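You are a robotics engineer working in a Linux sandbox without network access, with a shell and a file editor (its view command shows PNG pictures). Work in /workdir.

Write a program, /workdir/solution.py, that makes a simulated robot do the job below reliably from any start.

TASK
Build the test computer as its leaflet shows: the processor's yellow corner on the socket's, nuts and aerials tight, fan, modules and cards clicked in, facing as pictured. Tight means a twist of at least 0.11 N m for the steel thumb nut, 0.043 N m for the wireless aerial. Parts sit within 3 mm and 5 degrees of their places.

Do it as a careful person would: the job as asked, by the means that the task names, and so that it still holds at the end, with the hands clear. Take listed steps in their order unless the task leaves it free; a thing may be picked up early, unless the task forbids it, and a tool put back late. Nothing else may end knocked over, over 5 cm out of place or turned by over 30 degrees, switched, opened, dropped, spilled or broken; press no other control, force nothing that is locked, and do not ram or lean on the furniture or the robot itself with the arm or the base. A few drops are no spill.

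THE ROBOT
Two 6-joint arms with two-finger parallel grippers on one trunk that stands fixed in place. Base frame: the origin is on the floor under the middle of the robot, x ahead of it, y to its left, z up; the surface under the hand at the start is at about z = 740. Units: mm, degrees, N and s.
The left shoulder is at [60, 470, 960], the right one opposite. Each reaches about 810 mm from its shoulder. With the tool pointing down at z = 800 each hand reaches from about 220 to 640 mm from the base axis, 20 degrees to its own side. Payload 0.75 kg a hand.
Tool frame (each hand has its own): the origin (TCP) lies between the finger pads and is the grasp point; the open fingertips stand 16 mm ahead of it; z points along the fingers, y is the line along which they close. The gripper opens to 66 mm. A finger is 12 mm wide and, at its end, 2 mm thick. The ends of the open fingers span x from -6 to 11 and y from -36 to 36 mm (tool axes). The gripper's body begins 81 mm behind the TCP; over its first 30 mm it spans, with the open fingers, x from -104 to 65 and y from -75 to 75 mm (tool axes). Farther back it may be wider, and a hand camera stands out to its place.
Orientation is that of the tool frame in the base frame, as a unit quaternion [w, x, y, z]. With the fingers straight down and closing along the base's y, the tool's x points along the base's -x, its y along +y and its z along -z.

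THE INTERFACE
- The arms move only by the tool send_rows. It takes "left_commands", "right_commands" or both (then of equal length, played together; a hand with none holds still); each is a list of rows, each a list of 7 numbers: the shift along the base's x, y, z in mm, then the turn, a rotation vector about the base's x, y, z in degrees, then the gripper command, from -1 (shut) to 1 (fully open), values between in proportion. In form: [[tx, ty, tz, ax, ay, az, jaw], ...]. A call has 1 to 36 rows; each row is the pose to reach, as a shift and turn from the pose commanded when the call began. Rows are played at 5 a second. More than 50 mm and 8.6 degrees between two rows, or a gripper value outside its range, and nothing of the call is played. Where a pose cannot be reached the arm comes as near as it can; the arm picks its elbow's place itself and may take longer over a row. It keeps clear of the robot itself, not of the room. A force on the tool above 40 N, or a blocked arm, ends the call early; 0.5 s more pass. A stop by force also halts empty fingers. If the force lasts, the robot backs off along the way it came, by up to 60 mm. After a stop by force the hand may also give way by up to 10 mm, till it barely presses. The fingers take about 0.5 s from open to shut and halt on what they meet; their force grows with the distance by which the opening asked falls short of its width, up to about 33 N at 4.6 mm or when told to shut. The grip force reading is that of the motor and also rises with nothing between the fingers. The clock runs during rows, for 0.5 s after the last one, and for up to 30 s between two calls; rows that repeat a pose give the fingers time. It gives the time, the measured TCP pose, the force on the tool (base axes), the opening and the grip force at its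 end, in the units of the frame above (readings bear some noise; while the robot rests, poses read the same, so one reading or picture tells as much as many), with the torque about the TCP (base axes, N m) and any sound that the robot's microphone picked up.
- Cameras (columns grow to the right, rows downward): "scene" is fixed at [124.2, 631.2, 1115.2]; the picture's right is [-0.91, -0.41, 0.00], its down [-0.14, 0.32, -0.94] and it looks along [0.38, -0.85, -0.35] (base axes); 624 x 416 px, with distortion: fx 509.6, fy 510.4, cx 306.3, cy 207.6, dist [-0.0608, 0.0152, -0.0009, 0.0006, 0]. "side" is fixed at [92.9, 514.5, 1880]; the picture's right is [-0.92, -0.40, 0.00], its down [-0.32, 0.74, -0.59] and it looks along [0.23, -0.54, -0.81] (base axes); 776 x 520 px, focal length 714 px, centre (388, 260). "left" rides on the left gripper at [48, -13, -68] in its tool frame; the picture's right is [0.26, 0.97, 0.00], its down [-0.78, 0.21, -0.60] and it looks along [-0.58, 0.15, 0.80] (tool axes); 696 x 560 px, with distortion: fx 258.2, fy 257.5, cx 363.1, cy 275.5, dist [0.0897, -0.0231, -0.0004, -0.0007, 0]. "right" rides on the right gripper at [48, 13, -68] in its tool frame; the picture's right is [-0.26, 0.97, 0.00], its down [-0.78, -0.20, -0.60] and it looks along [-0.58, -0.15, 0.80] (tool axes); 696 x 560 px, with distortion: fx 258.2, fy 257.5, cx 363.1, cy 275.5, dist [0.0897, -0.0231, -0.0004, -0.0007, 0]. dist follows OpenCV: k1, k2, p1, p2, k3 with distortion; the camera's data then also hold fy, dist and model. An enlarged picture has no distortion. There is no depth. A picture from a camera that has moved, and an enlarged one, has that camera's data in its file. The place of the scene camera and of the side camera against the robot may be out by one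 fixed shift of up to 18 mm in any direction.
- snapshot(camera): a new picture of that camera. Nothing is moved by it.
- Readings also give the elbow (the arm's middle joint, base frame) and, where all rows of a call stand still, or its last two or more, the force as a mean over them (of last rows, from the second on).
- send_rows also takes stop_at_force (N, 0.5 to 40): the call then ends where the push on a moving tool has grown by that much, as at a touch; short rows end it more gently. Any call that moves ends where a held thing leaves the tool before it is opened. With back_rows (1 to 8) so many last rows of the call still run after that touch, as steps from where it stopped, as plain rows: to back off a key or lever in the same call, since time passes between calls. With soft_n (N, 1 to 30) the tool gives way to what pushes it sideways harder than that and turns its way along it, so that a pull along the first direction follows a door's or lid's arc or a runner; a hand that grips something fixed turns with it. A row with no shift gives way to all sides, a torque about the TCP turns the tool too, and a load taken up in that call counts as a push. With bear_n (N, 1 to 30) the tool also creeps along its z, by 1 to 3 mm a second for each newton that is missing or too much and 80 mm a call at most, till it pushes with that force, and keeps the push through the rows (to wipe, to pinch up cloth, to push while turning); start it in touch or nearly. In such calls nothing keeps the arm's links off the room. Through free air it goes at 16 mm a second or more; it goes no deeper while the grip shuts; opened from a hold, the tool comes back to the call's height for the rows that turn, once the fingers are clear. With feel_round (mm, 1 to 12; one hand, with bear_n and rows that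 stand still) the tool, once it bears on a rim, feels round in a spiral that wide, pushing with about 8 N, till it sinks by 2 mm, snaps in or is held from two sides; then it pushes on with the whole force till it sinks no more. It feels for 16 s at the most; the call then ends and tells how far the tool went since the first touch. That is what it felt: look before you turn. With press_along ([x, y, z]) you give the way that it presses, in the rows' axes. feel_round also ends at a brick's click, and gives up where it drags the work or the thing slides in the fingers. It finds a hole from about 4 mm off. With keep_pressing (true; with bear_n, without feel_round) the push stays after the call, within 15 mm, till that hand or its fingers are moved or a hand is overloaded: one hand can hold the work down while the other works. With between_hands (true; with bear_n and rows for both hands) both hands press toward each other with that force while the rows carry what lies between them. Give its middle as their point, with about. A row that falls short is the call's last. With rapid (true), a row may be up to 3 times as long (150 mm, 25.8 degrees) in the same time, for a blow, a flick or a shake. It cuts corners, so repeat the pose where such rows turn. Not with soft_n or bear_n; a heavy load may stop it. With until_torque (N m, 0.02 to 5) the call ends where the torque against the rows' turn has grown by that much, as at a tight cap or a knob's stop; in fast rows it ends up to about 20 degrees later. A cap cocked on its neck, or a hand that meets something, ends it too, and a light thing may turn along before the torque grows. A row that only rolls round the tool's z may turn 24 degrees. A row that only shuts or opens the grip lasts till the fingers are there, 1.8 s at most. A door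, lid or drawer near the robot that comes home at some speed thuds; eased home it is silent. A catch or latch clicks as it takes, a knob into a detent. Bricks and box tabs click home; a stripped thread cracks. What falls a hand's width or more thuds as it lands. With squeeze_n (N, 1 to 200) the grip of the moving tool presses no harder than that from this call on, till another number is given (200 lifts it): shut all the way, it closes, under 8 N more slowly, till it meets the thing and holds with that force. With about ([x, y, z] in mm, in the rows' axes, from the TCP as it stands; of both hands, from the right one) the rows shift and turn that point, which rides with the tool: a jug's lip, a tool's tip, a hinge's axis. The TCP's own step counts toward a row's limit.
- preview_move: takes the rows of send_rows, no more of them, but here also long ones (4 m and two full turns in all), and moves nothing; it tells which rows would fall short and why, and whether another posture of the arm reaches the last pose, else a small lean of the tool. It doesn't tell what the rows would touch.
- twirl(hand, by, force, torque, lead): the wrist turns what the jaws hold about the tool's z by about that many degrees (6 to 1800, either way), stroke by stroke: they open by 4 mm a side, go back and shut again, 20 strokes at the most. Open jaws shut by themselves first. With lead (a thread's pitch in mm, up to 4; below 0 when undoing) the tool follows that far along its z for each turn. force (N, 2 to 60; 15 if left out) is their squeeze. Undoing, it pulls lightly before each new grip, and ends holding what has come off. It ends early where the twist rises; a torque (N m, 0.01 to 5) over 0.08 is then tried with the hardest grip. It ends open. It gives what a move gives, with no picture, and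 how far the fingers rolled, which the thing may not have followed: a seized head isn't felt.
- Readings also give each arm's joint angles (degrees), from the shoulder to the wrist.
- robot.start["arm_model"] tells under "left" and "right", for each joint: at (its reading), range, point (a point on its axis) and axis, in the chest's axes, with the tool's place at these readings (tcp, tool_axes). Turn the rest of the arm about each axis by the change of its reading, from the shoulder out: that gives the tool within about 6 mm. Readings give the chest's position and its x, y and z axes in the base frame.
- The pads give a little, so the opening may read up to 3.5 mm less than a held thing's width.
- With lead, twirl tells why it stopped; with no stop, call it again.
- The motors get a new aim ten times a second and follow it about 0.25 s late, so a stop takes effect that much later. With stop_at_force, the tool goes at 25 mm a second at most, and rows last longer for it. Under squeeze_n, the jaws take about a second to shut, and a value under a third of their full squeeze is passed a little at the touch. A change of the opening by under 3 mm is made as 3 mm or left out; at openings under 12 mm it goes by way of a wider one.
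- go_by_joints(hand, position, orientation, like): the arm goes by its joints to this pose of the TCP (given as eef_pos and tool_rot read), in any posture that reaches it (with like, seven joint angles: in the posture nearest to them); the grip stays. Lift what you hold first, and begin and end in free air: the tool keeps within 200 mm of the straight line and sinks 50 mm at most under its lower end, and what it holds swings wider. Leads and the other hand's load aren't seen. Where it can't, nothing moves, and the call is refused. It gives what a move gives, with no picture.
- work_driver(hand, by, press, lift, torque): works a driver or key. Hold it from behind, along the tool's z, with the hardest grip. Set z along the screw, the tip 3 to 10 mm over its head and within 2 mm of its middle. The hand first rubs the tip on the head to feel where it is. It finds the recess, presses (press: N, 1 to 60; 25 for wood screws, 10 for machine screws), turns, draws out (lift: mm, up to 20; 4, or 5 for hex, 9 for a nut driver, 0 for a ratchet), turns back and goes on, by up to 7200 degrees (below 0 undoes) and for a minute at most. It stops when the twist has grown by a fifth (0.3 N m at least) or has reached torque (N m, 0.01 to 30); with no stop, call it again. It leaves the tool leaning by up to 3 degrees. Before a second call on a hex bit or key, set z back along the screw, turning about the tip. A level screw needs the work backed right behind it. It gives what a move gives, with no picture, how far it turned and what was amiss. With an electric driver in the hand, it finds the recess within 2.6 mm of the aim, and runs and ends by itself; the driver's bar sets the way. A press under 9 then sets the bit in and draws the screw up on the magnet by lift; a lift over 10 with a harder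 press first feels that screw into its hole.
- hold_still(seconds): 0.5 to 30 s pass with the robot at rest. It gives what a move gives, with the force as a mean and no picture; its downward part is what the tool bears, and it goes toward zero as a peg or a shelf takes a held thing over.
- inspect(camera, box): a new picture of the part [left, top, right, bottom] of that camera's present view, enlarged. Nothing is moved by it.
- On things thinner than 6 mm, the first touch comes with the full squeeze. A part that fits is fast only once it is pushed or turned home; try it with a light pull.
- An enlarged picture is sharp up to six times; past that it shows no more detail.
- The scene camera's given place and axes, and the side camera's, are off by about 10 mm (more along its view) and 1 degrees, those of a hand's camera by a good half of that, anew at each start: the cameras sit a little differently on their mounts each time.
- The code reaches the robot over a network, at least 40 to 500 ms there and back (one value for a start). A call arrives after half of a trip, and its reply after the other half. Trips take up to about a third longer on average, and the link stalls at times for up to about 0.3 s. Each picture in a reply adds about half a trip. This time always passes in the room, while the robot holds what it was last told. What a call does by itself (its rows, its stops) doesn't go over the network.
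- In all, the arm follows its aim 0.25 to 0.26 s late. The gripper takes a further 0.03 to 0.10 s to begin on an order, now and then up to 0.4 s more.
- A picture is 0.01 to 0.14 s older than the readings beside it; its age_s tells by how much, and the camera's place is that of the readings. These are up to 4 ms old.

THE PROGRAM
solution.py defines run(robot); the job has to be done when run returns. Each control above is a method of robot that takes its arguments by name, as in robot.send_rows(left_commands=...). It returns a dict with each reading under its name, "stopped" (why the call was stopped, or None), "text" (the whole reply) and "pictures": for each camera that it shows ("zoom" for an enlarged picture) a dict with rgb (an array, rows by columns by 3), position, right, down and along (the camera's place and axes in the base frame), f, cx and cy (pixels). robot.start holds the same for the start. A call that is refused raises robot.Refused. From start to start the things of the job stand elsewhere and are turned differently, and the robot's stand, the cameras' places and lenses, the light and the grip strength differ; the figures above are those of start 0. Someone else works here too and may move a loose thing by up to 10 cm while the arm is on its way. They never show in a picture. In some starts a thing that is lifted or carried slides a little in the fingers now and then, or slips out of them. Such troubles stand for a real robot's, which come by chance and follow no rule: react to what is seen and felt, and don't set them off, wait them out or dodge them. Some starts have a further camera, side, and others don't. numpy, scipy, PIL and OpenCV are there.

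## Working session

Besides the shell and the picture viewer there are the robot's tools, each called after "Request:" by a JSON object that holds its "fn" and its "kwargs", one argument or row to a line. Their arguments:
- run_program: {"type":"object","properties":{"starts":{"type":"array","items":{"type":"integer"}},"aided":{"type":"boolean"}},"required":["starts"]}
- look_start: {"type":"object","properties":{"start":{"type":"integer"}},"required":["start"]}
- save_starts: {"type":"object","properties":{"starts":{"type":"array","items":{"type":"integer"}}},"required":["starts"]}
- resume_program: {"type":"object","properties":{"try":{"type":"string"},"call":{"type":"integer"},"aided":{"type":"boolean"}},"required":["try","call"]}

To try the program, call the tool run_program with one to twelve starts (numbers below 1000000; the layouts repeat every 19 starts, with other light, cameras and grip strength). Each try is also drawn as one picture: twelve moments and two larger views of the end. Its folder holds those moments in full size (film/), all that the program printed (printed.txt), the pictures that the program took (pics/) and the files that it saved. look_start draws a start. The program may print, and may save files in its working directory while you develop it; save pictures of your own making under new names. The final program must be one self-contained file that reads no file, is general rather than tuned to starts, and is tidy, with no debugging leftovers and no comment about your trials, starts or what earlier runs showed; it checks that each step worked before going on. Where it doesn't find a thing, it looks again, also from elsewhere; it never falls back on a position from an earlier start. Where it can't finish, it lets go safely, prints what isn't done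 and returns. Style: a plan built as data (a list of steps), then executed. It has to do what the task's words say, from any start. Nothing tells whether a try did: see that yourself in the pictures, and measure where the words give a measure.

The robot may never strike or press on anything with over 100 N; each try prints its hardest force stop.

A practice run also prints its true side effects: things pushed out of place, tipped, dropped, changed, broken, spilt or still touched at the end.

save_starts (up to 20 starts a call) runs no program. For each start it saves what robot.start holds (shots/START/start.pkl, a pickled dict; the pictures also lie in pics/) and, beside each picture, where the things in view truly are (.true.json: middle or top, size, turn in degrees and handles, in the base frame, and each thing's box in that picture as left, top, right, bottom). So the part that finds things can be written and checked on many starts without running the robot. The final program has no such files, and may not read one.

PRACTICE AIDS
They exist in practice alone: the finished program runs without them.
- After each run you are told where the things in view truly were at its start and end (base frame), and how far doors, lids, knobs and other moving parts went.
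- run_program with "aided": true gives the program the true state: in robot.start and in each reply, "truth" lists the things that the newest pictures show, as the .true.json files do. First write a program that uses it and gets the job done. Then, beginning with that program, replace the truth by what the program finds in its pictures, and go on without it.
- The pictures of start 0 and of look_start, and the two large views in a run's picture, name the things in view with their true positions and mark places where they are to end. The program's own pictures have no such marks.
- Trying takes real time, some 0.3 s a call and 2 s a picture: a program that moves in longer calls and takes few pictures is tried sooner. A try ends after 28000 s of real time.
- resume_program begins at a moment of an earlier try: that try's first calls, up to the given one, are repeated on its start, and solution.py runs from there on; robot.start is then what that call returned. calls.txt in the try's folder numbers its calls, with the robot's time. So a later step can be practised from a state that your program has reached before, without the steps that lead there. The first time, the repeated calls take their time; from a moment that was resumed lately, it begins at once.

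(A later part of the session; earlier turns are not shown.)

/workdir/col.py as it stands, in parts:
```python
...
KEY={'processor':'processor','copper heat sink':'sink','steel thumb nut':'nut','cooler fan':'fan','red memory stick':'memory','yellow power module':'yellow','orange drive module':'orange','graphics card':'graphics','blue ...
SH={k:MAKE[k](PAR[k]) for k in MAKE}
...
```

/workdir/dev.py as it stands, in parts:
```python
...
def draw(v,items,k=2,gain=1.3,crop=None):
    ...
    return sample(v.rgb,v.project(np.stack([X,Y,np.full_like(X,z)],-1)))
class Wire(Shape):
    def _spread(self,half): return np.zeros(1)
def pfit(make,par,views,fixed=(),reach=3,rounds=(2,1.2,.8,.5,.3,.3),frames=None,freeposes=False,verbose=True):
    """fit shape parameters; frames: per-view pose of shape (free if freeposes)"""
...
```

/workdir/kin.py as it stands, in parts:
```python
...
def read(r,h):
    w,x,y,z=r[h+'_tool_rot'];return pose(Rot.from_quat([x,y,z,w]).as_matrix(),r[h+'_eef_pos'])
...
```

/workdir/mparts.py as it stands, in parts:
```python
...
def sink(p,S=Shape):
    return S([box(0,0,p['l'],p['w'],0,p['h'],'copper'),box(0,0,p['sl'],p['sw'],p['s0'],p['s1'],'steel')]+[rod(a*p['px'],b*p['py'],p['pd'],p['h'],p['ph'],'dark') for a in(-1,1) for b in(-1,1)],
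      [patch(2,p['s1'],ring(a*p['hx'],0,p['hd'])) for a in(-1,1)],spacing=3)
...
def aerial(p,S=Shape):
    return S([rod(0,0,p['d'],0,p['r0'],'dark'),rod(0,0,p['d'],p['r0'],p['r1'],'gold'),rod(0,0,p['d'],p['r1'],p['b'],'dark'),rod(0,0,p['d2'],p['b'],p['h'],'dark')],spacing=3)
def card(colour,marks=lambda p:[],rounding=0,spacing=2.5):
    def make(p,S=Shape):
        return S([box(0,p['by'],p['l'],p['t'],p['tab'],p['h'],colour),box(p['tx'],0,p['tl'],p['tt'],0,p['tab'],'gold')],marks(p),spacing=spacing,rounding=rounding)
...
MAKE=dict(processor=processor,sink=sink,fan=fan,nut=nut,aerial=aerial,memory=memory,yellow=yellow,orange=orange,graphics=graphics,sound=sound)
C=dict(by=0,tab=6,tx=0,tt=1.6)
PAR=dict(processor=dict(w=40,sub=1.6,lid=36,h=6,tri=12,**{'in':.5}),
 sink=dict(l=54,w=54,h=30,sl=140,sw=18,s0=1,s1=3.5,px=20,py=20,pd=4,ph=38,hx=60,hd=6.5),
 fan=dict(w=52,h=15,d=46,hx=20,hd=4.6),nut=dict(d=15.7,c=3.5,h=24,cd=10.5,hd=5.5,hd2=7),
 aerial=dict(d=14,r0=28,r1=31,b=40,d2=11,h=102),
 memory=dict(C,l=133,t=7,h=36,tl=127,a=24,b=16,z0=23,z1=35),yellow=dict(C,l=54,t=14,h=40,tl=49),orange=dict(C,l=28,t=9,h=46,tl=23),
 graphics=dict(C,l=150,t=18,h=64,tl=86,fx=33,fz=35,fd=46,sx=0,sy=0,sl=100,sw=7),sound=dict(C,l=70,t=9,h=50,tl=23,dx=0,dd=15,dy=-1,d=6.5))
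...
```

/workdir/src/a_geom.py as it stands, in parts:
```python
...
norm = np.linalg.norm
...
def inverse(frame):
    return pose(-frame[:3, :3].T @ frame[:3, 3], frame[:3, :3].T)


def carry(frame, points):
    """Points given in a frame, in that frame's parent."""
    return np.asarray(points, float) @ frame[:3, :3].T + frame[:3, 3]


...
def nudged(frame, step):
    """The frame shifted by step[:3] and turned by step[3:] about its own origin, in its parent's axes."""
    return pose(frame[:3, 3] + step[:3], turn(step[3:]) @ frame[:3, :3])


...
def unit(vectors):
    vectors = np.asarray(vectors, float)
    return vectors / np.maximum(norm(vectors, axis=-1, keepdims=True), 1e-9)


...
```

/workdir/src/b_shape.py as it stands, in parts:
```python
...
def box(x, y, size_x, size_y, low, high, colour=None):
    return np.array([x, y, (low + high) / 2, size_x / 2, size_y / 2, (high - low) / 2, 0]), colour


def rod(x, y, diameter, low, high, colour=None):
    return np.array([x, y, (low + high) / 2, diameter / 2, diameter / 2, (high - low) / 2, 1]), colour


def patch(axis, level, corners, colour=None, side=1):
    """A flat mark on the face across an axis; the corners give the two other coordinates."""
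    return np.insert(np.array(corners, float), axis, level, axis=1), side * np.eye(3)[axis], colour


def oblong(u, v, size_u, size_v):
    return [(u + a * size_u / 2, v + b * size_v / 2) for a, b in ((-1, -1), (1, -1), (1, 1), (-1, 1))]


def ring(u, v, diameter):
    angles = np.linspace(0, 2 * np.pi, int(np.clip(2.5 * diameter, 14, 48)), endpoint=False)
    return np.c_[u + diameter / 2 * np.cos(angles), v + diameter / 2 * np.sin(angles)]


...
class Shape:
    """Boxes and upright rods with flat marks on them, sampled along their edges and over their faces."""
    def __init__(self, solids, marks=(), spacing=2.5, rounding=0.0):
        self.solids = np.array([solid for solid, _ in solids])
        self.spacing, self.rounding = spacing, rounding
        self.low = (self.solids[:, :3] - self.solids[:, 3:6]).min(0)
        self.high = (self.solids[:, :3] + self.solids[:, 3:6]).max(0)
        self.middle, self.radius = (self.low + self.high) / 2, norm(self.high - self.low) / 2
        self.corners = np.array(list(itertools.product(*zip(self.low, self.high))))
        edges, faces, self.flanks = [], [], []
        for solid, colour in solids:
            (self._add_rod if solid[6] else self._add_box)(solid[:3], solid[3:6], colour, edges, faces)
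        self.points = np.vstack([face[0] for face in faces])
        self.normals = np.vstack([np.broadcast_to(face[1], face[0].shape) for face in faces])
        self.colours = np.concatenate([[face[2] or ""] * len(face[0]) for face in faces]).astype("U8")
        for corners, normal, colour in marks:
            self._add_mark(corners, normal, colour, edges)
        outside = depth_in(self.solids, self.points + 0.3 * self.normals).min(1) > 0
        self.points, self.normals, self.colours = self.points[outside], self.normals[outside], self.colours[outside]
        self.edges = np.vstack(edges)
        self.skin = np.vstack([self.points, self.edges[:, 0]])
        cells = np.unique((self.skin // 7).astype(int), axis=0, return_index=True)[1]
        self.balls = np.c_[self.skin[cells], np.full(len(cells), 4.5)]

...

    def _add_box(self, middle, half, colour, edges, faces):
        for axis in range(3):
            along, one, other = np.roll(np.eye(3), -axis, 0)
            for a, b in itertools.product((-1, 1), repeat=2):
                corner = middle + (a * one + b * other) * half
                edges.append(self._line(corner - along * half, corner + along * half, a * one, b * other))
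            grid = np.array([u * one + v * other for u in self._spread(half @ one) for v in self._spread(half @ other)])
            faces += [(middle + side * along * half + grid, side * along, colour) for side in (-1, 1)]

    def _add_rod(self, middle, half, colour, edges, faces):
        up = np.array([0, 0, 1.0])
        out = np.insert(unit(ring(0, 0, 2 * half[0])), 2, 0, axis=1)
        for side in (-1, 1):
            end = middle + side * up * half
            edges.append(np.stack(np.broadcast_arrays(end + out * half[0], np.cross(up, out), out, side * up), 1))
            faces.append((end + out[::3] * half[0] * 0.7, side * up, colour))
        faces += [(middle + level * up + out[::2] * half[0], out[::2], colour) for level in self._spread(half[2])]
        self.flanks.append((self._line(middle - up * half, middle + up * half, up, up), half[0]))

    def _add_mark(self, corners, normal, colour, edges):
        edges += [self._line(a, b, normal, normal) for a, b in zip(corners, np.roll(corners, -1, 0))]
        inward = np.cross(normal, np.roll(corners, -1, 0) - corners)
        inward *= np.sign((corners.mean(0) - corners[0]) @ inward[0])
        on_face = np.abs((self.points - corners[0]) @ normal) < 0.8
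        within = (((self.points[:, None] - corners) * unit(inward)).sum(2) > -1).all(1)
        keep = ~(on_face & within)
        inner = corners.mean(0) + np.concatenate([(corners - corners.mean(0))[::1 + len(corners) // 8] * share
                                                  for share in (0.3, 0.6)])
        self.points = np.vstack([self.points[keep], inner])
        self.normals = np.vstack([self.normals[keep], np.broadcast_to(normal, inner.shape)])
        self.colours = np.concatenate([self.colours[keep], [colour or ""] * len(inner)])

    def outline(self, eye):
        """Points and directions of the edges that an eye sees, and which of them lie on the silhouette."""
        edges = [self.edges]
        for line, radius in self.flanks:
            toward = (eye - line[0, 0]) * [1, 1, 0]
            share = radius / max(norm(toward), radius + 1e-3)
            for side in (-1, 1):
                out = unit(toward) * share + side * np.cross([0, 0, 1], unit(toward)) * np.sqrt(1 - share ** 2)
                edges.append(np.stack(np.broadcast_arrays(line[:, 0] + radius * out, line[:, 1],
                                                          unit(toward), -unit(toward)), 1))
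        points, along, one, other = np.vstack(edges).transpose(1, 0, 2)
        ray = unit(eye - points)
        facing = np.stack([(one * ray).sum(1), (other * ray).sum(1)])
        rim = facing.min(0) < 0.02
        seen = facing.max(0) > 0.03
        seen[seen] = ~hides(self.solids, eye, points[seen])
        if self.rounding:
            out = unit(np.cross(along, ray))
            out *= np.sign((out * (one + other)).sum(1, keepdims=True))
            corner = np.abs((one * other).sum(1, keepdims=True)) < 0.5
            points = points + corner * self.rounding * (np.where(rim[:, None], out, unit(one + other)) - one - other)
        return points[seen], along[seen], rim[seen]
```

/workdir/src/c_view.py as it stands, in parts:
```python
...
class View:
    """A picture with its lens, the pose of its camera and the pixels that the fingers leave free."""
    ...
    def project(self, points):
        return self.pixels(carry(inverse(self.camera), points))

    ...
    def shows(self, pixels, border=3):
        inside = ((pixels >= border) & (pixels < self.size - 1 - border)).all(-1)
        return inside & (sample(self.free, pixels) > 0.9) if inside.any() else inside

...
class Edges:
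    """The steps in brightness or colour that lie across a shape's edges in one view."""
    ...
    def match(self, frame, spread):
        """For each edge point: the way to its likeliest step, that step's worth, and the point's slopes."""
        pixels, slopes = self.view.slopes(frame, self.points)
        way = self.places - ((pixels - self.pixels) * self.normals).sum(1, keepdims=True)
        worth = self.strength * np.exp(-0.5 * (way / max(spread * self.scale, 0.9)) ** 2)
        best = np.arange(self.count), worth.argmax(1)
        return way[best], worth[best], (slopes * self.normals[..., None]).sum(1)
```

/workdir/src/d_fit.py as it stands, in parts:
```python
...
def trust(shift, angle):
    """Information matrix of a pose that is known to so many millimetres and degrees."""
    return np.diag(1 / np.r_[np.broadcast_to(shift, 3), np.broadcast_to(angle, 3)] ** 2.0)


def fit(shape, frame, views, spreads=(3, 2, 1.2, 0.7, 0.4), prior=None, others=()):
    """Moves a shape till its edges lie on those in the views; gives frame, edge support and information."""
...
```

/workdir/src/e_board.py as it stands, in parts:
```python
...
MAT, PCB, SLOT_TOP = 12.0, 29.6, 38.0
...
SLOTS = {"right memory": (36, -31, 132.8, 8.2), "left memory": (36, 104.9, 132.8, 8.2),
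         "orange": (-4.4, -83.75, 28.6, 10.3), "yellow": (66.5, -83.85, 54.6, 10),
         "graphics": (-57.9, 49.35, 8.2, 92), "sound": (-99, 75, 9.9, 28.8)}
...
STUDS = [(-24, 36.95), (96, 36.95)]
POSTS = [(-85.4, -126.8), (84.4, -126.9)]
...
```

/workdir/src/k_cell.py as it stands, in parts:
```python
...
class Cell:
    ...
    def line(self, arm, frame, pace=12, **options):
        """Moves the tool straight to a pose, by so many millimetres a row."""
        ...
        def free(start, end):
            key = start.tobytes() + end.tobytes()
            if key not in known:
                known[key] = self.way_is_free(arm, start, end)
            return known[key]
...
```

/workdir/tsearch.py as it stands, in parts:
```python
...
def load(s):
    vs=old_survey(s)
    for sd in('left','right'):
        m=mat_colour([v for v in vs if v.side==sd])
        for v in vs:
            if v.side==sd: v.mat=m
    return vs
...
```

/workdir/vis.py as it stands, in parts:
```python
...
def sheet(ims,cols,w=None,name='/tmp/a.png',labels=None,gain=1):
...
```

```bash
cd /workdir && ./py - <<'E'
s=open('src/b_shape.py').read()
s=s.replace('''def rod(x, y, diameter, low, high, colour=None):
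    return np.array([x, y, (low + high) / 2, diameter / 2, diameter / 2, (high - low) / 2, 1]), colour
''','''def rod(x, y, diameter, low, high, colour=None, foot=None):
    """An upright rod; with foot, it is so much thicker at its lower end."""
    return np.array([x, y, (low + high) / 2, diameter / 2, diameter / 2, (high - low) / 2, (foot or diameter) / 2]), colour
''')
s=s.replace("(self._add_rod if solid[6] else self._add_box)(solid[:3], solid[3:6], colour, edges, faces)","(self._add_rod if solid[6] else self._add_box)(solid, colour, edges, faces)")
s=s.replace("def _add_box(self, middle, half, colour, edges, faces):\n","def _add_box(self, solid, colour, edges, faces):\n        middle, half = solid[:3], solid[3:6]\n")
a=s.index("    def _add_rod");b=s.index("    def _add_mark")
s=s[:a]+'''    def _add_rod(self, solid, colour, edges, faces):
        middle, up = solid[:3], np.array([0, 0, 1.0])
        out = np.insert(unit(ring(0, 0, 2 * solid[3])), 2, 0, axis=1)
        for side, radius in ((-1, solid[6]), (1, solid[3])):
            end = middle + side * up * solid[5]
            edges.append(np.stack(np.broadcast_arrays(end + out * radius, np.cross(up, out), out, side * up), 1))
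            faces.append((end + out[::3] * radius * 0.7, side * up, colour))
        levels = self._spread(solid[5])
        radii = np.interp(levels, (-solid[5], solid[5]), solid[[6, 3]])
        faces += [(middle + level * up + out[::2] * radius, out[::2], colour) for level, radius in zip(levels, radii)]
        self.flanks.append((np.stack(np.broadcast_arrays(middle + levels[:, None] * up, up, up, up), 1), radii))

'''+s[b:]
s=s.replace('''        for line, radius in self.flanks:
            toward = (eye - line[0, 0]) * [1, 1, 0]
            share = radius / max(norm(toward), radius + 1e-3)''','''        for line, radii in self.flanks:
            toward = (eye - line[0, 0]) * [1, 1, 0]
            share = radii[0] / max(norm(toward), radii[0] + 1e-3)''').replace("line[:, 0] + radius * out","line[:, 0] + np.outer(radii, out)")
open('src/b_shape.py','w').write(s)
s=open('dev.py').read()
s=s.replace("class Wire(Shape):\n    def _spread(self,half): return np.zeros(1)","""class Wire(Shape):
    def _add_box(self,*a):
        self._spread=lambda h:np.zeros(1);Shape._add_box(self,*a);del self._spread""")
s+='''
def unpack(x):
    v=View(x['picture'],x['camera']);v.free=np.unpackbits(x['free'])[:v.free.size].reshape(v.free.shape).astype(np.float32);v.side=x['side'];v.anchored=x['anchored'];return v
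def gfit(make,par,groups,fixed=(),rounds=(1,.7,.5,.3,.2,.2),camsd=.15):
    """groups: list of [frame, views, others]; one free pose per group, small free image shift per view"""
    par=dict(par);names=[k for k in par if k not in fixed];n=len(names)
    for sp in rounds:
        sh=make(par,Wire);pert=[make({**par,k:par[k]+.01},Wire) for k in names];N=n+6*len(groups);H=np.eye(N)*.05;g=np.zeros(N);st=[]
        for gi,(X,views,*oth) in enumerate(groups):
          for v in views:
            e=Edges(v,sh,X,sp*2.5,*oth)
            if e.count<10: continue
            way,w,J6=e.match(X,sp);w=w*e.weights/(1+(way/max(.6,.4*sp*e.scale))**2);eye=carry(inverse(X),v.camera[:3,3]);J=np.zeros((e.count,N))
            real=b_shape.hides;b_shape.hides=lambda s,e,p:np.zeros(len(p),bool)
            Q0=sh.outline(eye)[0];i0=cKDTree(Q0).query(e.points)[1]
            for j,p in enumerate(pert):
                Q=p.outline(eye)[0];i=i0 if len(Q)==len(Q0) else cKDTree(Q).query(e.points)[1]
                dq=Q[i]-e.points;dq[norm(dq,axis=1)>.05]=0
                J[:,j]=(J6[:,:3]*(dq@X[:3,:3].T)).sum(1)/.01
            b_shape.hides=real;J[:,n+6*gi:n+6*gi+6]=J6
            K=J6[:,:3];C=np.linalg.inv(K.T@(K*w[:,None])+np.eye(3)/camsd**2);B=J.T@(K*w[:,None])
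            H+=J.T@(J*w[:,None])-B@C@B.T;g+=J.T@(w*way)-B@C@(K.T@(w*way));st.append((w.sum()/e.weights.sum(),np.sqrt((w*way**2).sum()/w.sum())))
        d=np.linalg.solve(H,g)
        for k,x in zip(names,d):par[k]+=x
        for gi,G in enumerate(groups): G[0]=nudged(G[0],d[n+6*gi:n+6*gi+6])
    sd=np.sqrt(np.diag(np.linalg.inv(H)))
    print(np.mean(st,0),' '.join(f'{k}={par[k]:.2f}'+(f'(±{s:.1f})' if s>.15 else '') for k,s in zip(names,sd)))
    return par
'''
open('dev.py','w').write(s)
s=open('mparts.py').read()
s=s.replace("""[rod(0,0,p['d'],0,p['r0'],'dark'),rod(0,0,p['d'],p['r0'],p['r1'],'gold'),rod(0,0,p['d'],p['r1'],p['b'],'dark'),rod(0,0,p['d2'],p['b'],p['h'],'dark')]""","""[rod(0,0,p['d3'],p['b2'],p['t'],'dark',p['d2']),rod(0,0,p['d'],0,p['r0'],'dark'),rod(0,0,p['d'],p['r0'],p['r1'],'gold'),rod(0,0,p['d'],p['r1'],p['b'],'dark'),rod(0,0,p['d2'],p['b'],p['b2'],'dark',p['d']),rod(0,0,p['d4'],p['t'],p['h'],'dark',p['d3'])]""")
s=s.replace("aerial=dict(d=14,r0=28,r1=31,b=40,d2=11,h=102)","aerial=dict(d=14,r0=28,r1=31,b=36,b2=42,d2=11,d3=9,t=99,d4=6,h=102)")
open('mparts.py','w').write(s)
E
cat > fparts.py <<'E'
from col import *
F=pickle.load(open('data/fitted.pkl','rb'));RUN={4:23,5:24,7:26,15:34}
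CL={s:pickle.load(open(f'runs/018_start{r}/close.pkl','rb')) for s,r in RUN.items()}
def groups(k):
    G=[]
    for s in RUN:
        for kk,X,_ in F[s]:
            if kk!=k: continue
            c=carry(X,SH[k].middle);vs=[unpack(d['zoom']) for d in CL[s] if KEY.get(d['name'])==k and norm(d['c']-c)<12]
            oth=[(SH[k2].solids,X2) for k2,X2,_ in F[s] if X2 is not X]
            if vs: G.append([fit(SH[k],X,vs,(1.5,1,.6),(X,trust(2,3)),oth)[0],vs,oth])
    return G
if __name__=='__main__':
  ims=[];out={}
  for k in sys.argv[1:]:
    G=groups(k);print(k,end=' ');fixed={'by','h'}&set(PAR[k]) if k not in('graphics','sound') else {'h'}
    if k in('memory','yellow','orange'): fixed|={'tx'}
    PAR[k]=out[k]=gfit(MAKE[k],PAR[k],G,fixed)
    al=[(v,g[0]) for g in G for v in g[1]];ims+=[cv2.resize(draw(v,[(MAKE[k](PAR[k]),X)],k=1,crop=1.1),(480,384)) for v,X in al[1::max(1,len(al)//4)][:4]]
  old=pickle.load(open('data/partpar.pkl','rb')) if os.path.exists('data/partpar.pkl') else {}
  pickle.dump({**old,**out},open('data/partpar.pkl','wb'));sheet(ims,4)
E
time ./py fparts.py processor sink fan nut
```

```text
processor [0.23 0.59] w=39.99 sub=1.93 lid=35.85 tri=12.22 in=0.59
sink [0.23 0.46] l=53.93 w=53.73 sl=139.54 sw=17.32 s0=0.37 s1=3.44 px=20.01 py=20.09 pd=3.92 ph=37.86 hx=60.02 hd=6.64
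fan [0.27 0.59] w=52.06 d=46.82 hx=19.99 hd=4.79
nut [0.17 0.62] d=15.42 c=3.82 cd=10.68 hd=5.64 hd2=6.93
real	0m7.858s
user	0m7.214s
sys	0m0.601s
```

View /tmp/a.png

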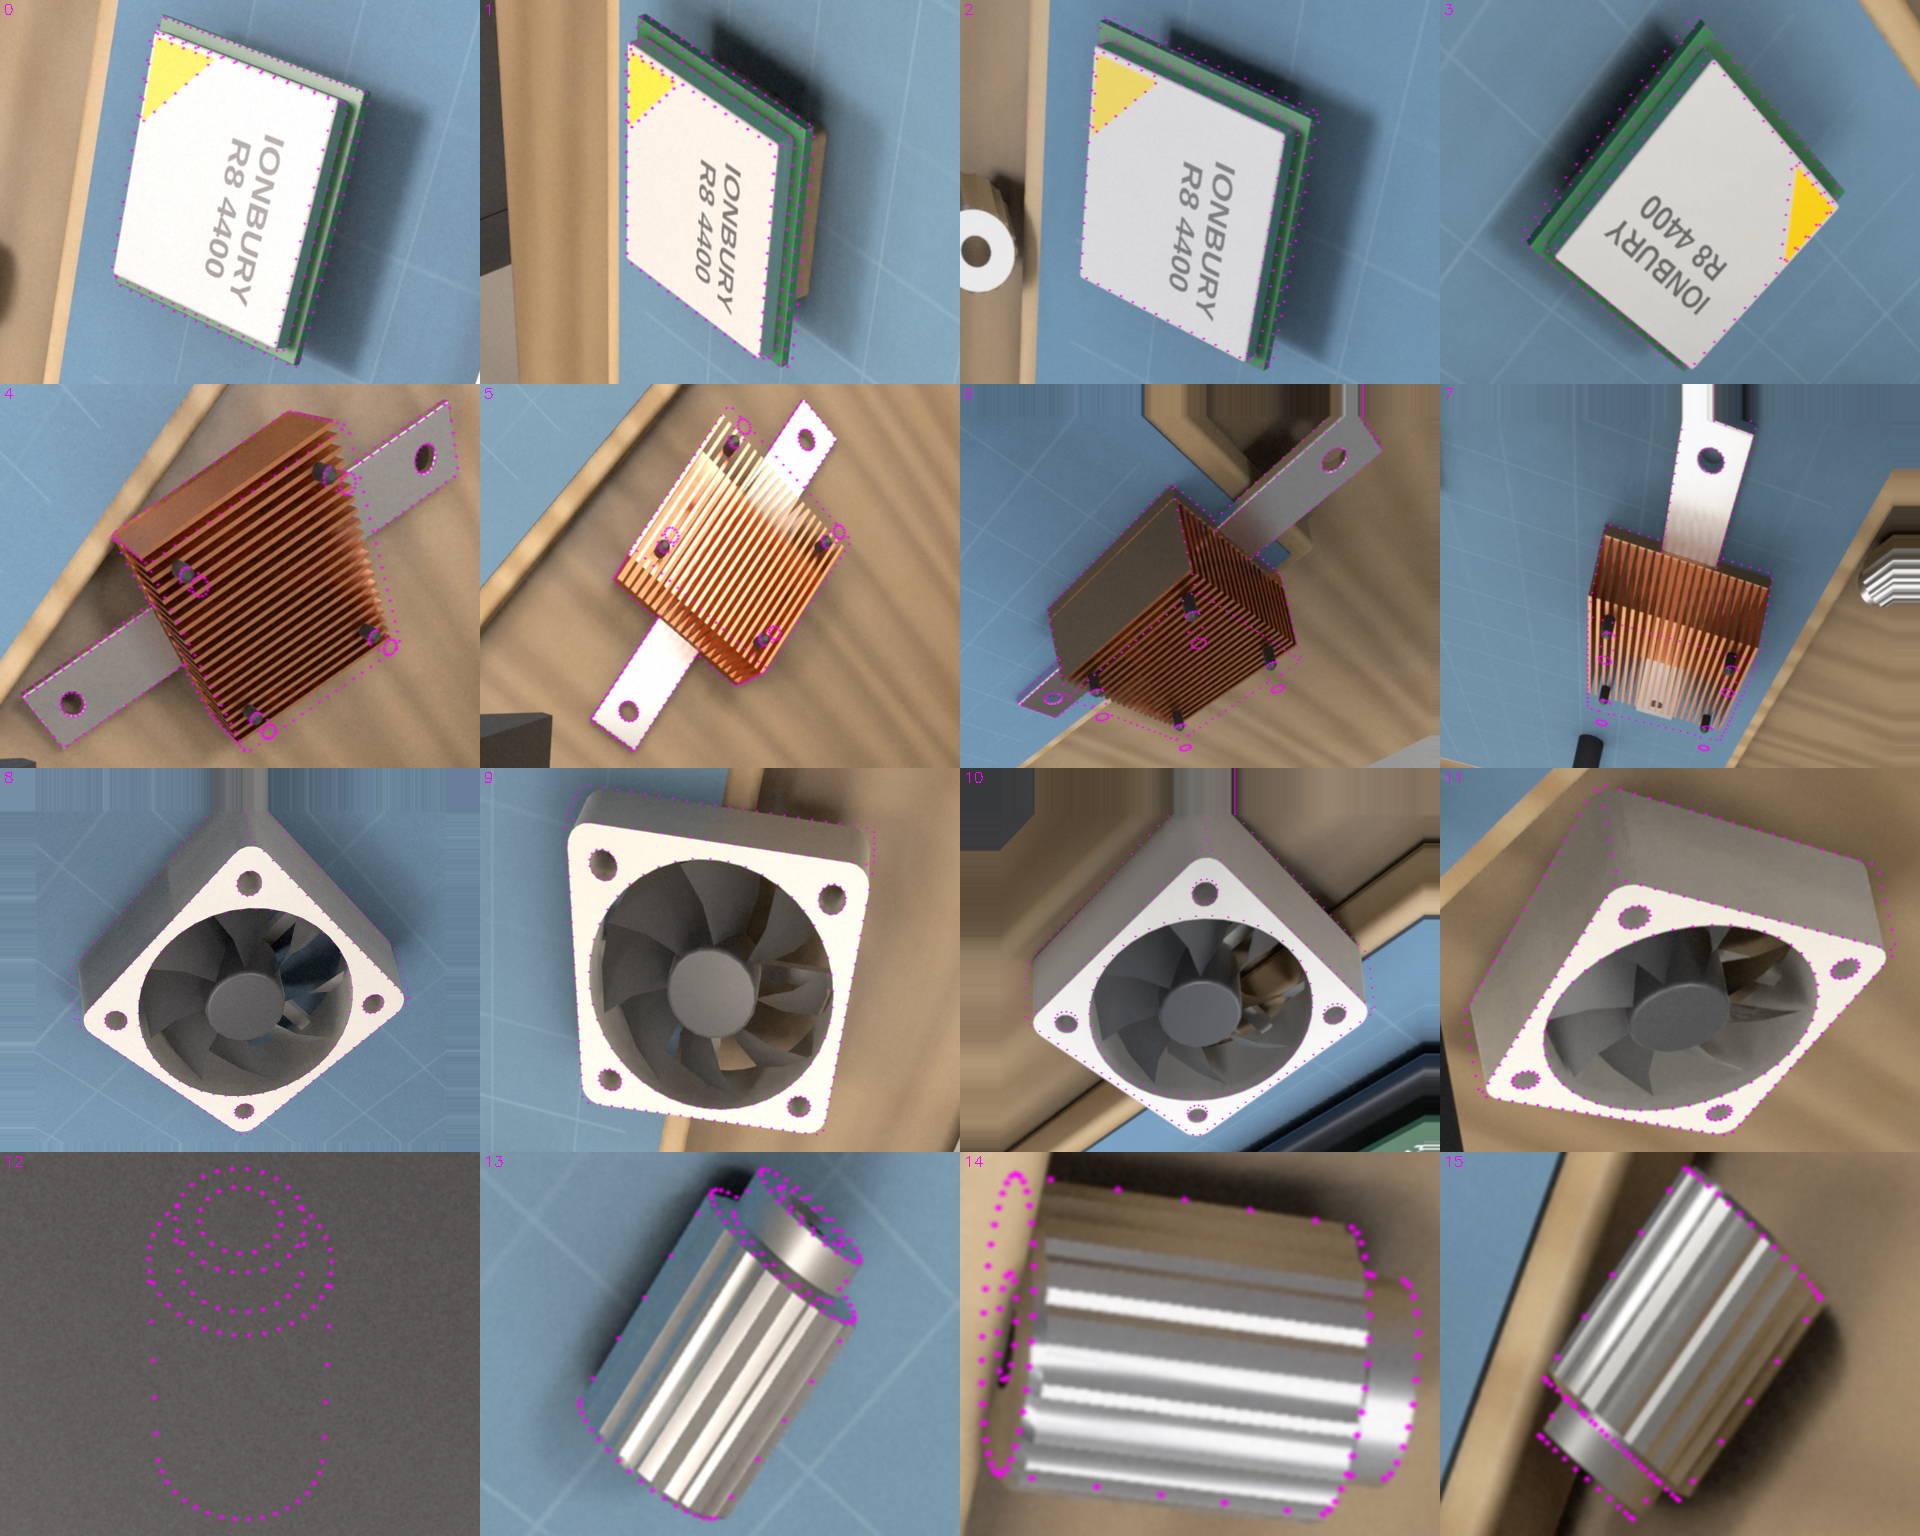

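```bash
cd /workdir && rm data/partpar.pkl && ./py - <<'E'
s=open('mparts.py').read()
s=s.replace("l=54,w=54,h=30,sl=140,sw=18,s0=1,s1=3.5,px=20,py=20,pd=4,ph=38","l=54,w=54,hf=23,sl=140,sw=17.5,s0=1,s1=3.5,px=20,py=20,pd=4,h=30,pc=29,pd2=2")
s=s.replace("box(0,0,p['l'],p['w'],0,p['h'],'copper')","box(0,0,p['l'],p['w'],0,p['hf'],'copper')").replace("[rod(a*p['px'],b*p['py'],p['pd'],p['h'],p['ph'],'dark') for a in(-1,1) for b in(-1,1)]","[r for a in(-1,1) for b in(-1,1) for r in(rod(a*p['px'],b*p['py'],p['pd'],p['hf'],p['pc'],'dark'),rod(a*p['px'],b*p['py'],p['pd2'],p['pc'],p['h'],'dark',p['pd']))]")
open('mparts.py','w').write(s)
s=open('dev.py').read()
s=s.replace("def unpack(x):\n    v=View(x['picture'],x['camera']);v.free=np.unpackbits(x['free'])[:v.free.size].reshape(v.free.shape).astype(np.float32)","""def halve(p): return dict(p,rgb=cv2.resize(p['rgb'],None,fx=.5,fy=.5,interpolation=cv2.INTER_AREA),f=p['f']/2,fy=p.get('fy',p['f'])/2,cx=p['cx']/2-.25,cy=p['cy']/2-.25)
def unpack(x,half=False):
    h,w=x['picture']['rgb'].shape[:2];v=View(halve(x['picture']) if half else x['picture'],x['camera']);v.free=np.unpackbits(x['free'])[:h*w].reshape(h,w)[::1+half,::1+half].astype(np.float32)""")
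open('dev.py','w').write(s)
s=open('fparts.py').read()
s=s.replace("unpack(d['zoom'])","unpack(d['zoom'],True)").replace("k=1,crop=1.1","k=2,crop=1.1").replace("gfit(MAKE[k],PAR[k],G,fixed)","gfit(MAKE[k],PAR[k],G,fixed,camsd=.4)")
open('fparts.py','w').write(s)
E
./py fparts.py processor fan nut; ./py fparts.py sink aerial graphics sound; cp /tmp/a.png /tmp/b.png; ./py fparts.py memory yellow orange
```

```text
processor [0.33 0.45] w=40.03 sub=1.98 lid=35.91 tri=12.04 in=0.72
fan [0.37 0.46] w=52.07 d=46.81 hx=19.99 hd=4.68
nut [0.24 0.49] d=15.44 c=3.84 cd=10.71 hd=5.69 hd2=6.88
sink [0.39 0.4 ] l=53.96 w=54.05 hf=23.22 sl=139.59(±0.2) sw=17.15 s0=0.90 s1=3.18 px=20.06 py=19.94 pd=3.75 pc=29.04 pd2=2.47 hx=60.05 hd=6.56
aerial [0.27 0.43] d=13.92 r0=26.79 r1=27.15 b=34.38 b2=40.31 d2=11.39 d3=9.47 t=97.75(±0.2) d4=5.95
graphics [0.42 0.41] by=0.03 tab=6.14 tx=0.04(±0.2) tt=1.45(±0.2) l=149.70 t=17.74 tl=83.79(±0.4) fx=32.94 fz=35.09 fd=48.20 sx=2.04(±1.4) sy=-0.07 sl=98.14(±2.4) sw=6.34
sound [0.34 0.44] by=-0.11(±0.2) tab=6.29 tx=0.16(±2.6) tt=1.37(±0.3) l=69.56 t=8.90 tl=23.16(±4.1) dx=-0.01 dd=15.01 dy=-1.05(±0.2) d=6.07
memory [0.45 0.38] tab=6.54 tt=1.71 l=132.41 t=6.59 tl=125.93(±0.3) a=26.66 b=18.55 z0=24.13 z1=35.91
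yellow [0.31 0.48] tab=6.15 tt=0.62 l=53.97 t=13.86 tl=49.84(±0.2)
orange [0.3  0.47] tab=6.19 tt=2.33(±0.2) l=27.77 t=8.79 tl=22.57(±0.2)
```

View /tmp/b.png

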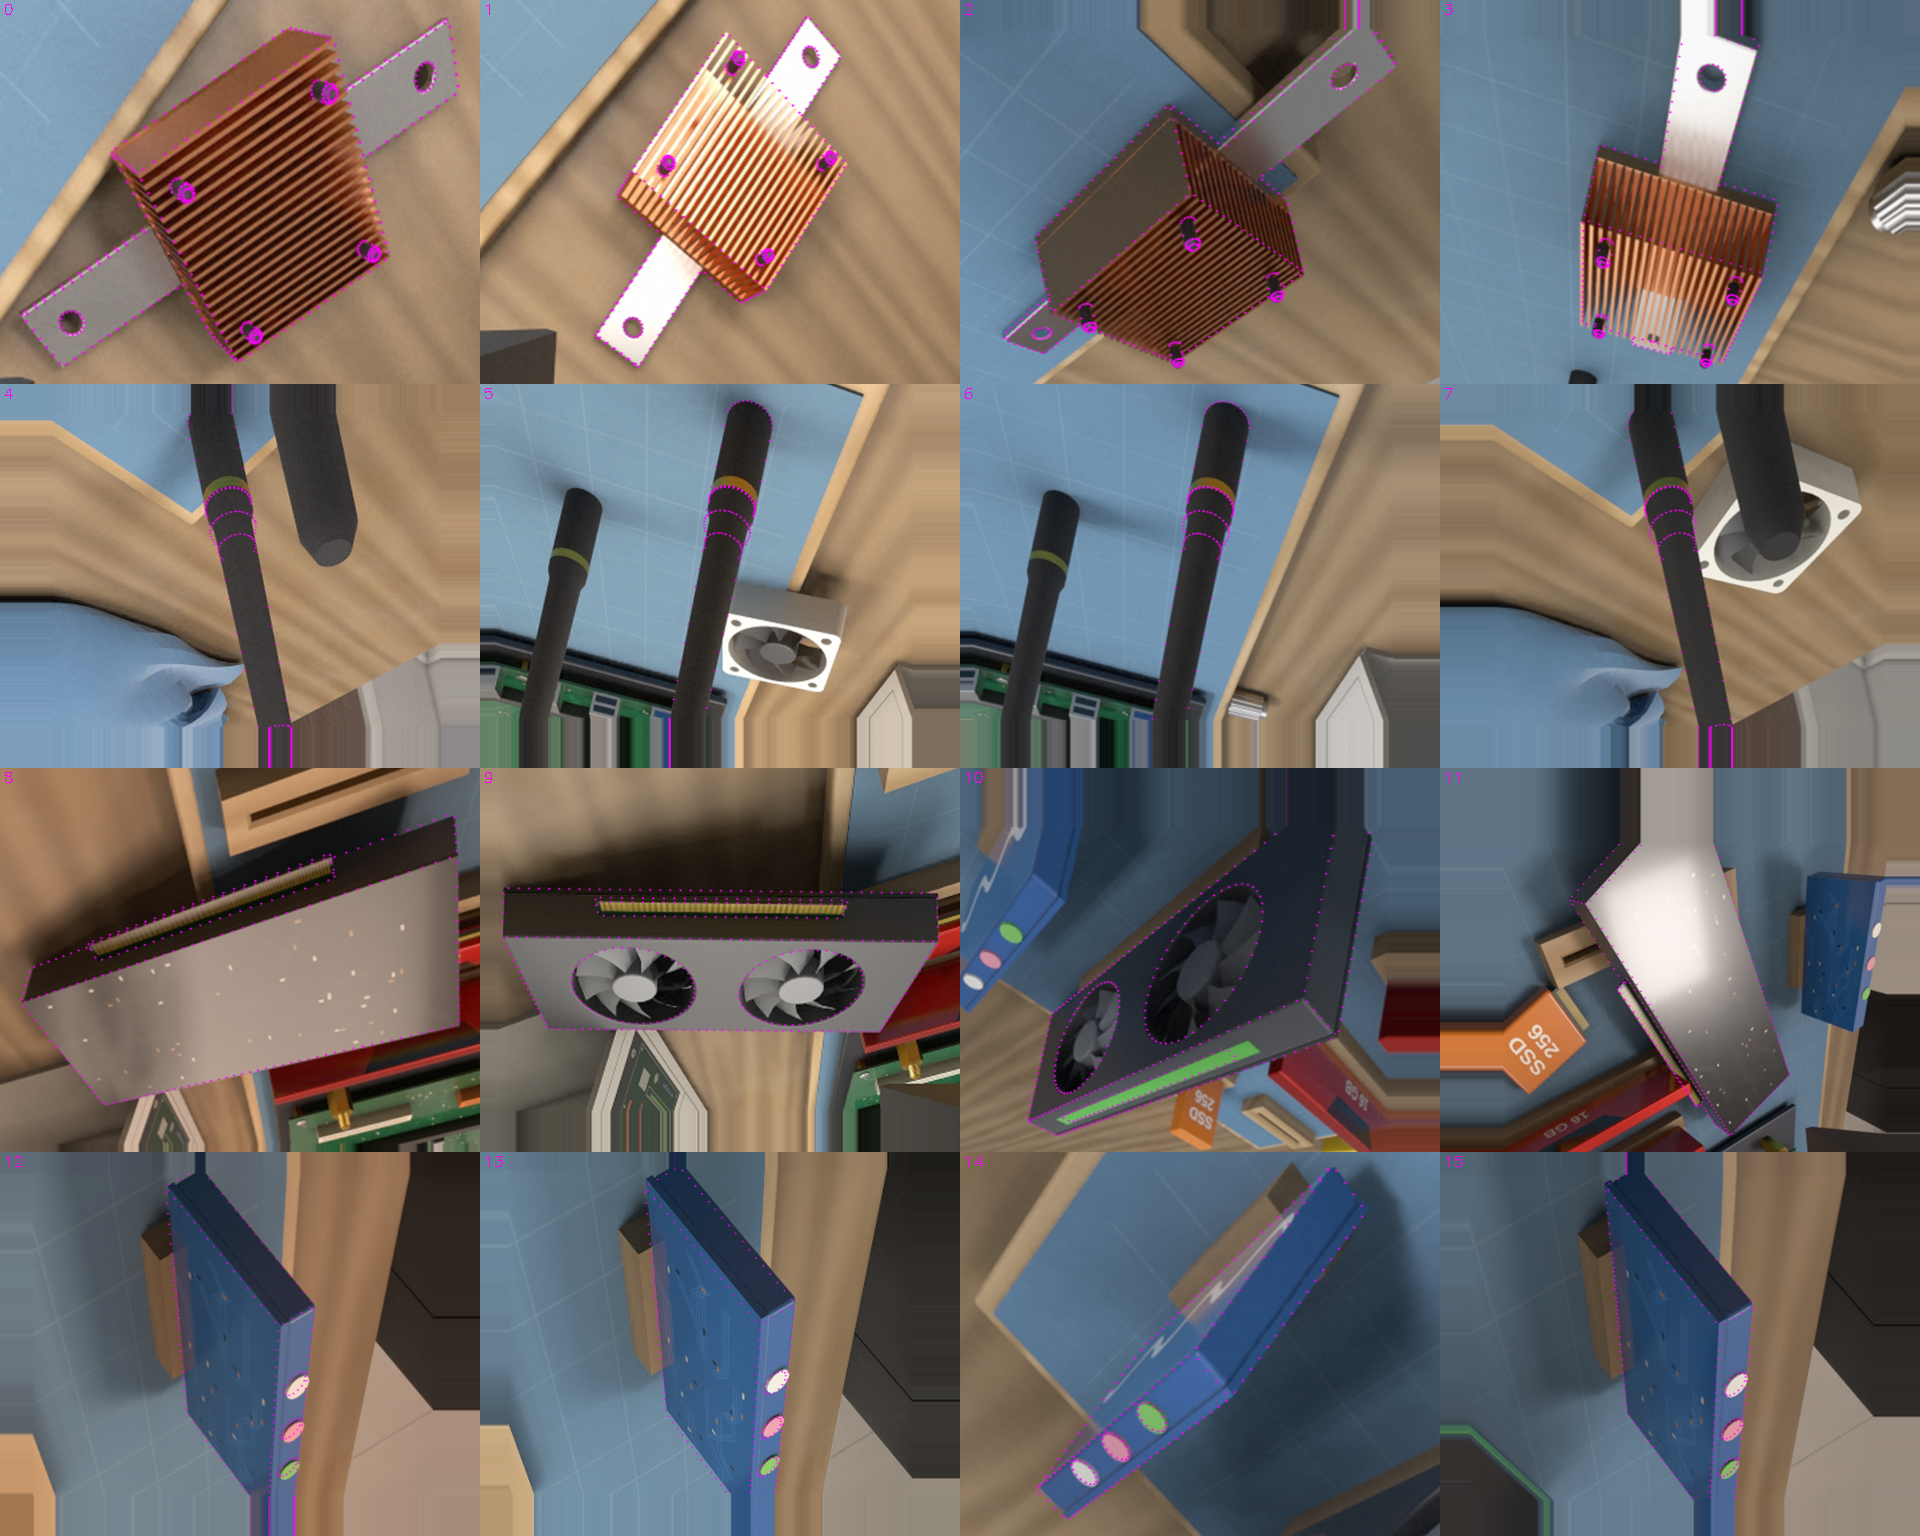

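View /tmp/a.png

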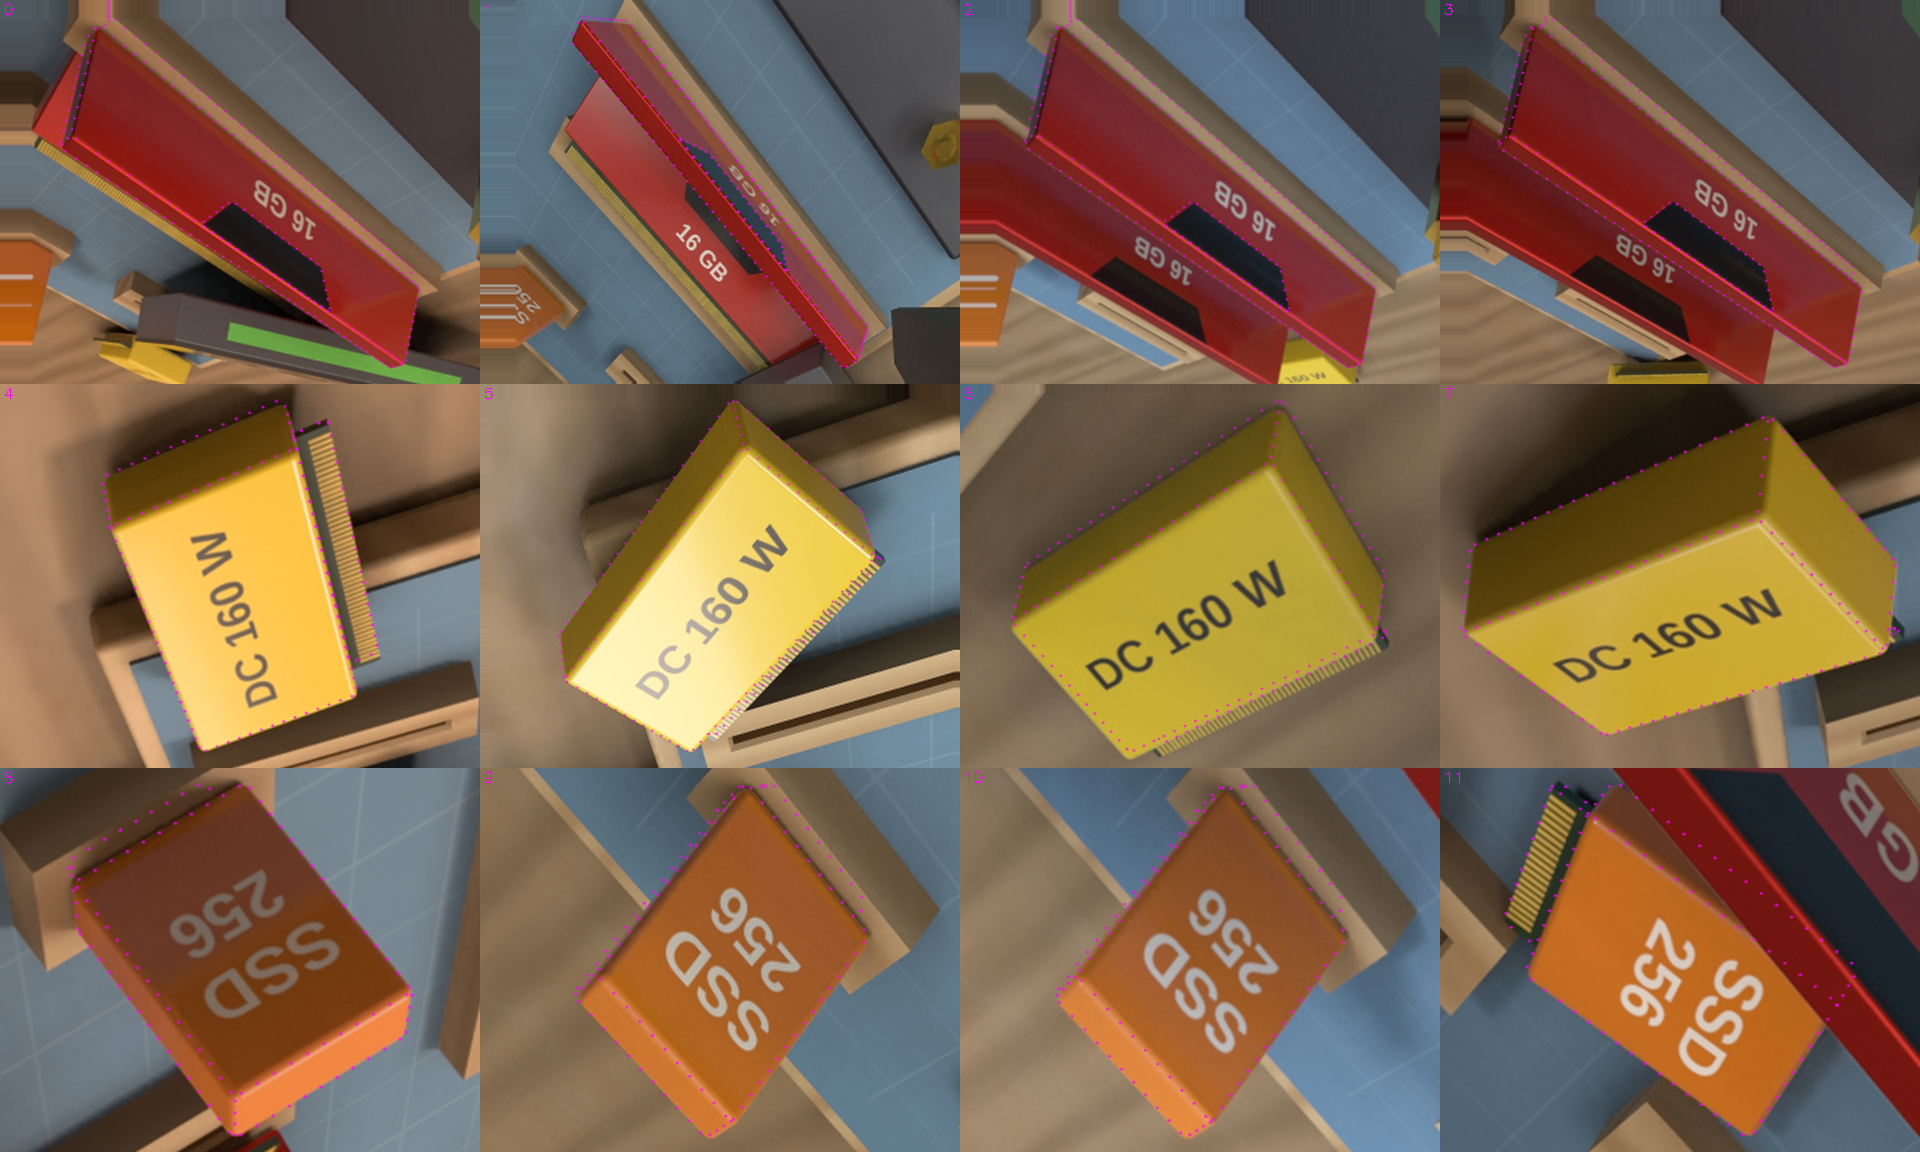

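```bash
cd /workdir && cat > fb5.py <<'E'
from fparts import *
from e_board import *
vs=[unpack(d['zoom'],True) for s in RUN for d in CL[s] if d['name']=='board' and d['view']['anchored']];print(len(vs))
ims=[]
def go(make,par,c,r,name):
    use=[v for v in vs if v.shows(v.project(np.array([c],float)),10)[0]]
    print(name,len(use),end=' ');p,_=pfit(make,par,use,rounds=(1,.6,.4,.3,.2,.2));v=max(use,key=lambda v:v.focal[0]/norm(v.camera[:3,3]-c));ims.append(cv2.resize(draw(v,[(make(p),np.eye(4))],k=2,crop=1.2),(400,320)))
for k,(x,y,sx,sy) in SLOTS.items():
    go(lambda p:Wire([box(p['x'],p['y'],p['sx'],p['sy'],PCB,p['z'])],[patch(2,p['z'],oblong(p['x'],p['y'],p['mx'],p['my']))]),dict(x=x,y=y,sx=sx,sy=sy,z=38,mx=sx-3.4,my=sy-3.4),(x,y,35),0,k)
for x,y in STUDS: go(lambda p:Wire([rod(p['x'],p['y'],p['d'],PCB,p['z']),rod(p['x'],p['y'],p['d2'],p['z'],p['z2']),rod(p['x'],p['y'],p['d3'],p['z2'],p['z3'],None,p['d2'])],spacing=1),dict(x=x,y=y,d=8.9,z=38.9,d2=5,z2=54.6,d3=3,z3=55.6),(x,y,45),0,'stud')
for x,y in POSTS: go(lambda p:Wire([rod(p['x'],p['y'],p['d'],18,p['z']),rod(p['x'],p['y'],p['d2'],p['z'],p['z2']),rod(p['x'],p['y'],p['d3'],p['z2'],p['z3'],None,p['d2'])],spacing=1),dict(x=x,y=y,d=12,z=42.4,d2=5.9,z2=49.3,d3=4,z3=50.3),(x,y,45),0,'post')
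go(lambda p:Wire([box(p['x'],p['y'],p['w'],p['w'],PCB,p['z'])]+[box(p['x']+a*(p['w']-u)/2,p['y']+b*(p['w']-v)/2,u,v,p['z'],p['z2']) for a in(-1,1) for b in(-1,1) for u,v in((p['t'],p['l']),(p['l'],p['t']))],spacing=1.5),dict(x=36,y=37,w=47.9,z=33.8,z2=36.7,t=3.5,l=11.2),(36,37,35),0,'socket')
sheet(ims,4)
E
./py fb5.py
```

```text
59
right memory 19 [0.5  0.32] x=35.73 y=-30.99 sx=132.44 sy=8.18 z=37.84 mx=129.14(±0.3) my=4.65
left memory 5 [0.55 0.29] x=35.99 y=104.88 sx=133.09(±0.2) sy=8.20 z=37.99 mx=129.67(±0.3) my=4.47
orange 12 [0.45 0.28] x=-4.13 y=-83.89 sx=28.79 sy=10.25 z=37.83 mx=25.19(±0.2) my=6.40
yellow 18 [0.41 0.33] x=66.64 y=-83.89 sx=54.82(±0.2) sy=10.04 z=37.89 mx=51.11(±0.2) my=6.40
graphics 18 [0.5  0.39] x=-57.81 y=49.24 sx=8.32 sy=91.84(±0.3) z=37.56 mx=4.70 my=88.47(±0.5)
sound 6 [0.45 0.22] x=-98.86 y=74.97 sx=10.20 sy=28.34 z=37.55 mx=6.54 my=24.75(±0.3)
stud 18 [0.41 0.41] x=-24.04 y=37.10 d=8.85 z=38.87 d2=4.89 z2=54.39 d3=2.95 z3=55.29
stud 8 [0.39 0.41] x=95.95 y=37.04 d=8.85 z=38.92 d2=4.94 z2=54.46 d3=2.94 z3=55.35
post 4 [0.32 0.37] x=-84.53 y=-127.02 d=11.52 z=41.99 d2=5.54 z2=48.79 d3=3.94(±0.2) z3=49.87
post 7 [0.28 0.44] x=84.56 y=-126.82 d=12.09 z=42.60 d2=5.70 z2=48.83 d3=3.98 z3=50.32
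socket 23 [0.4 0.4] x=35.99 y=36.99 w=47.83 z=33.55 z2=36.47 t=3.28 l=10.83
```

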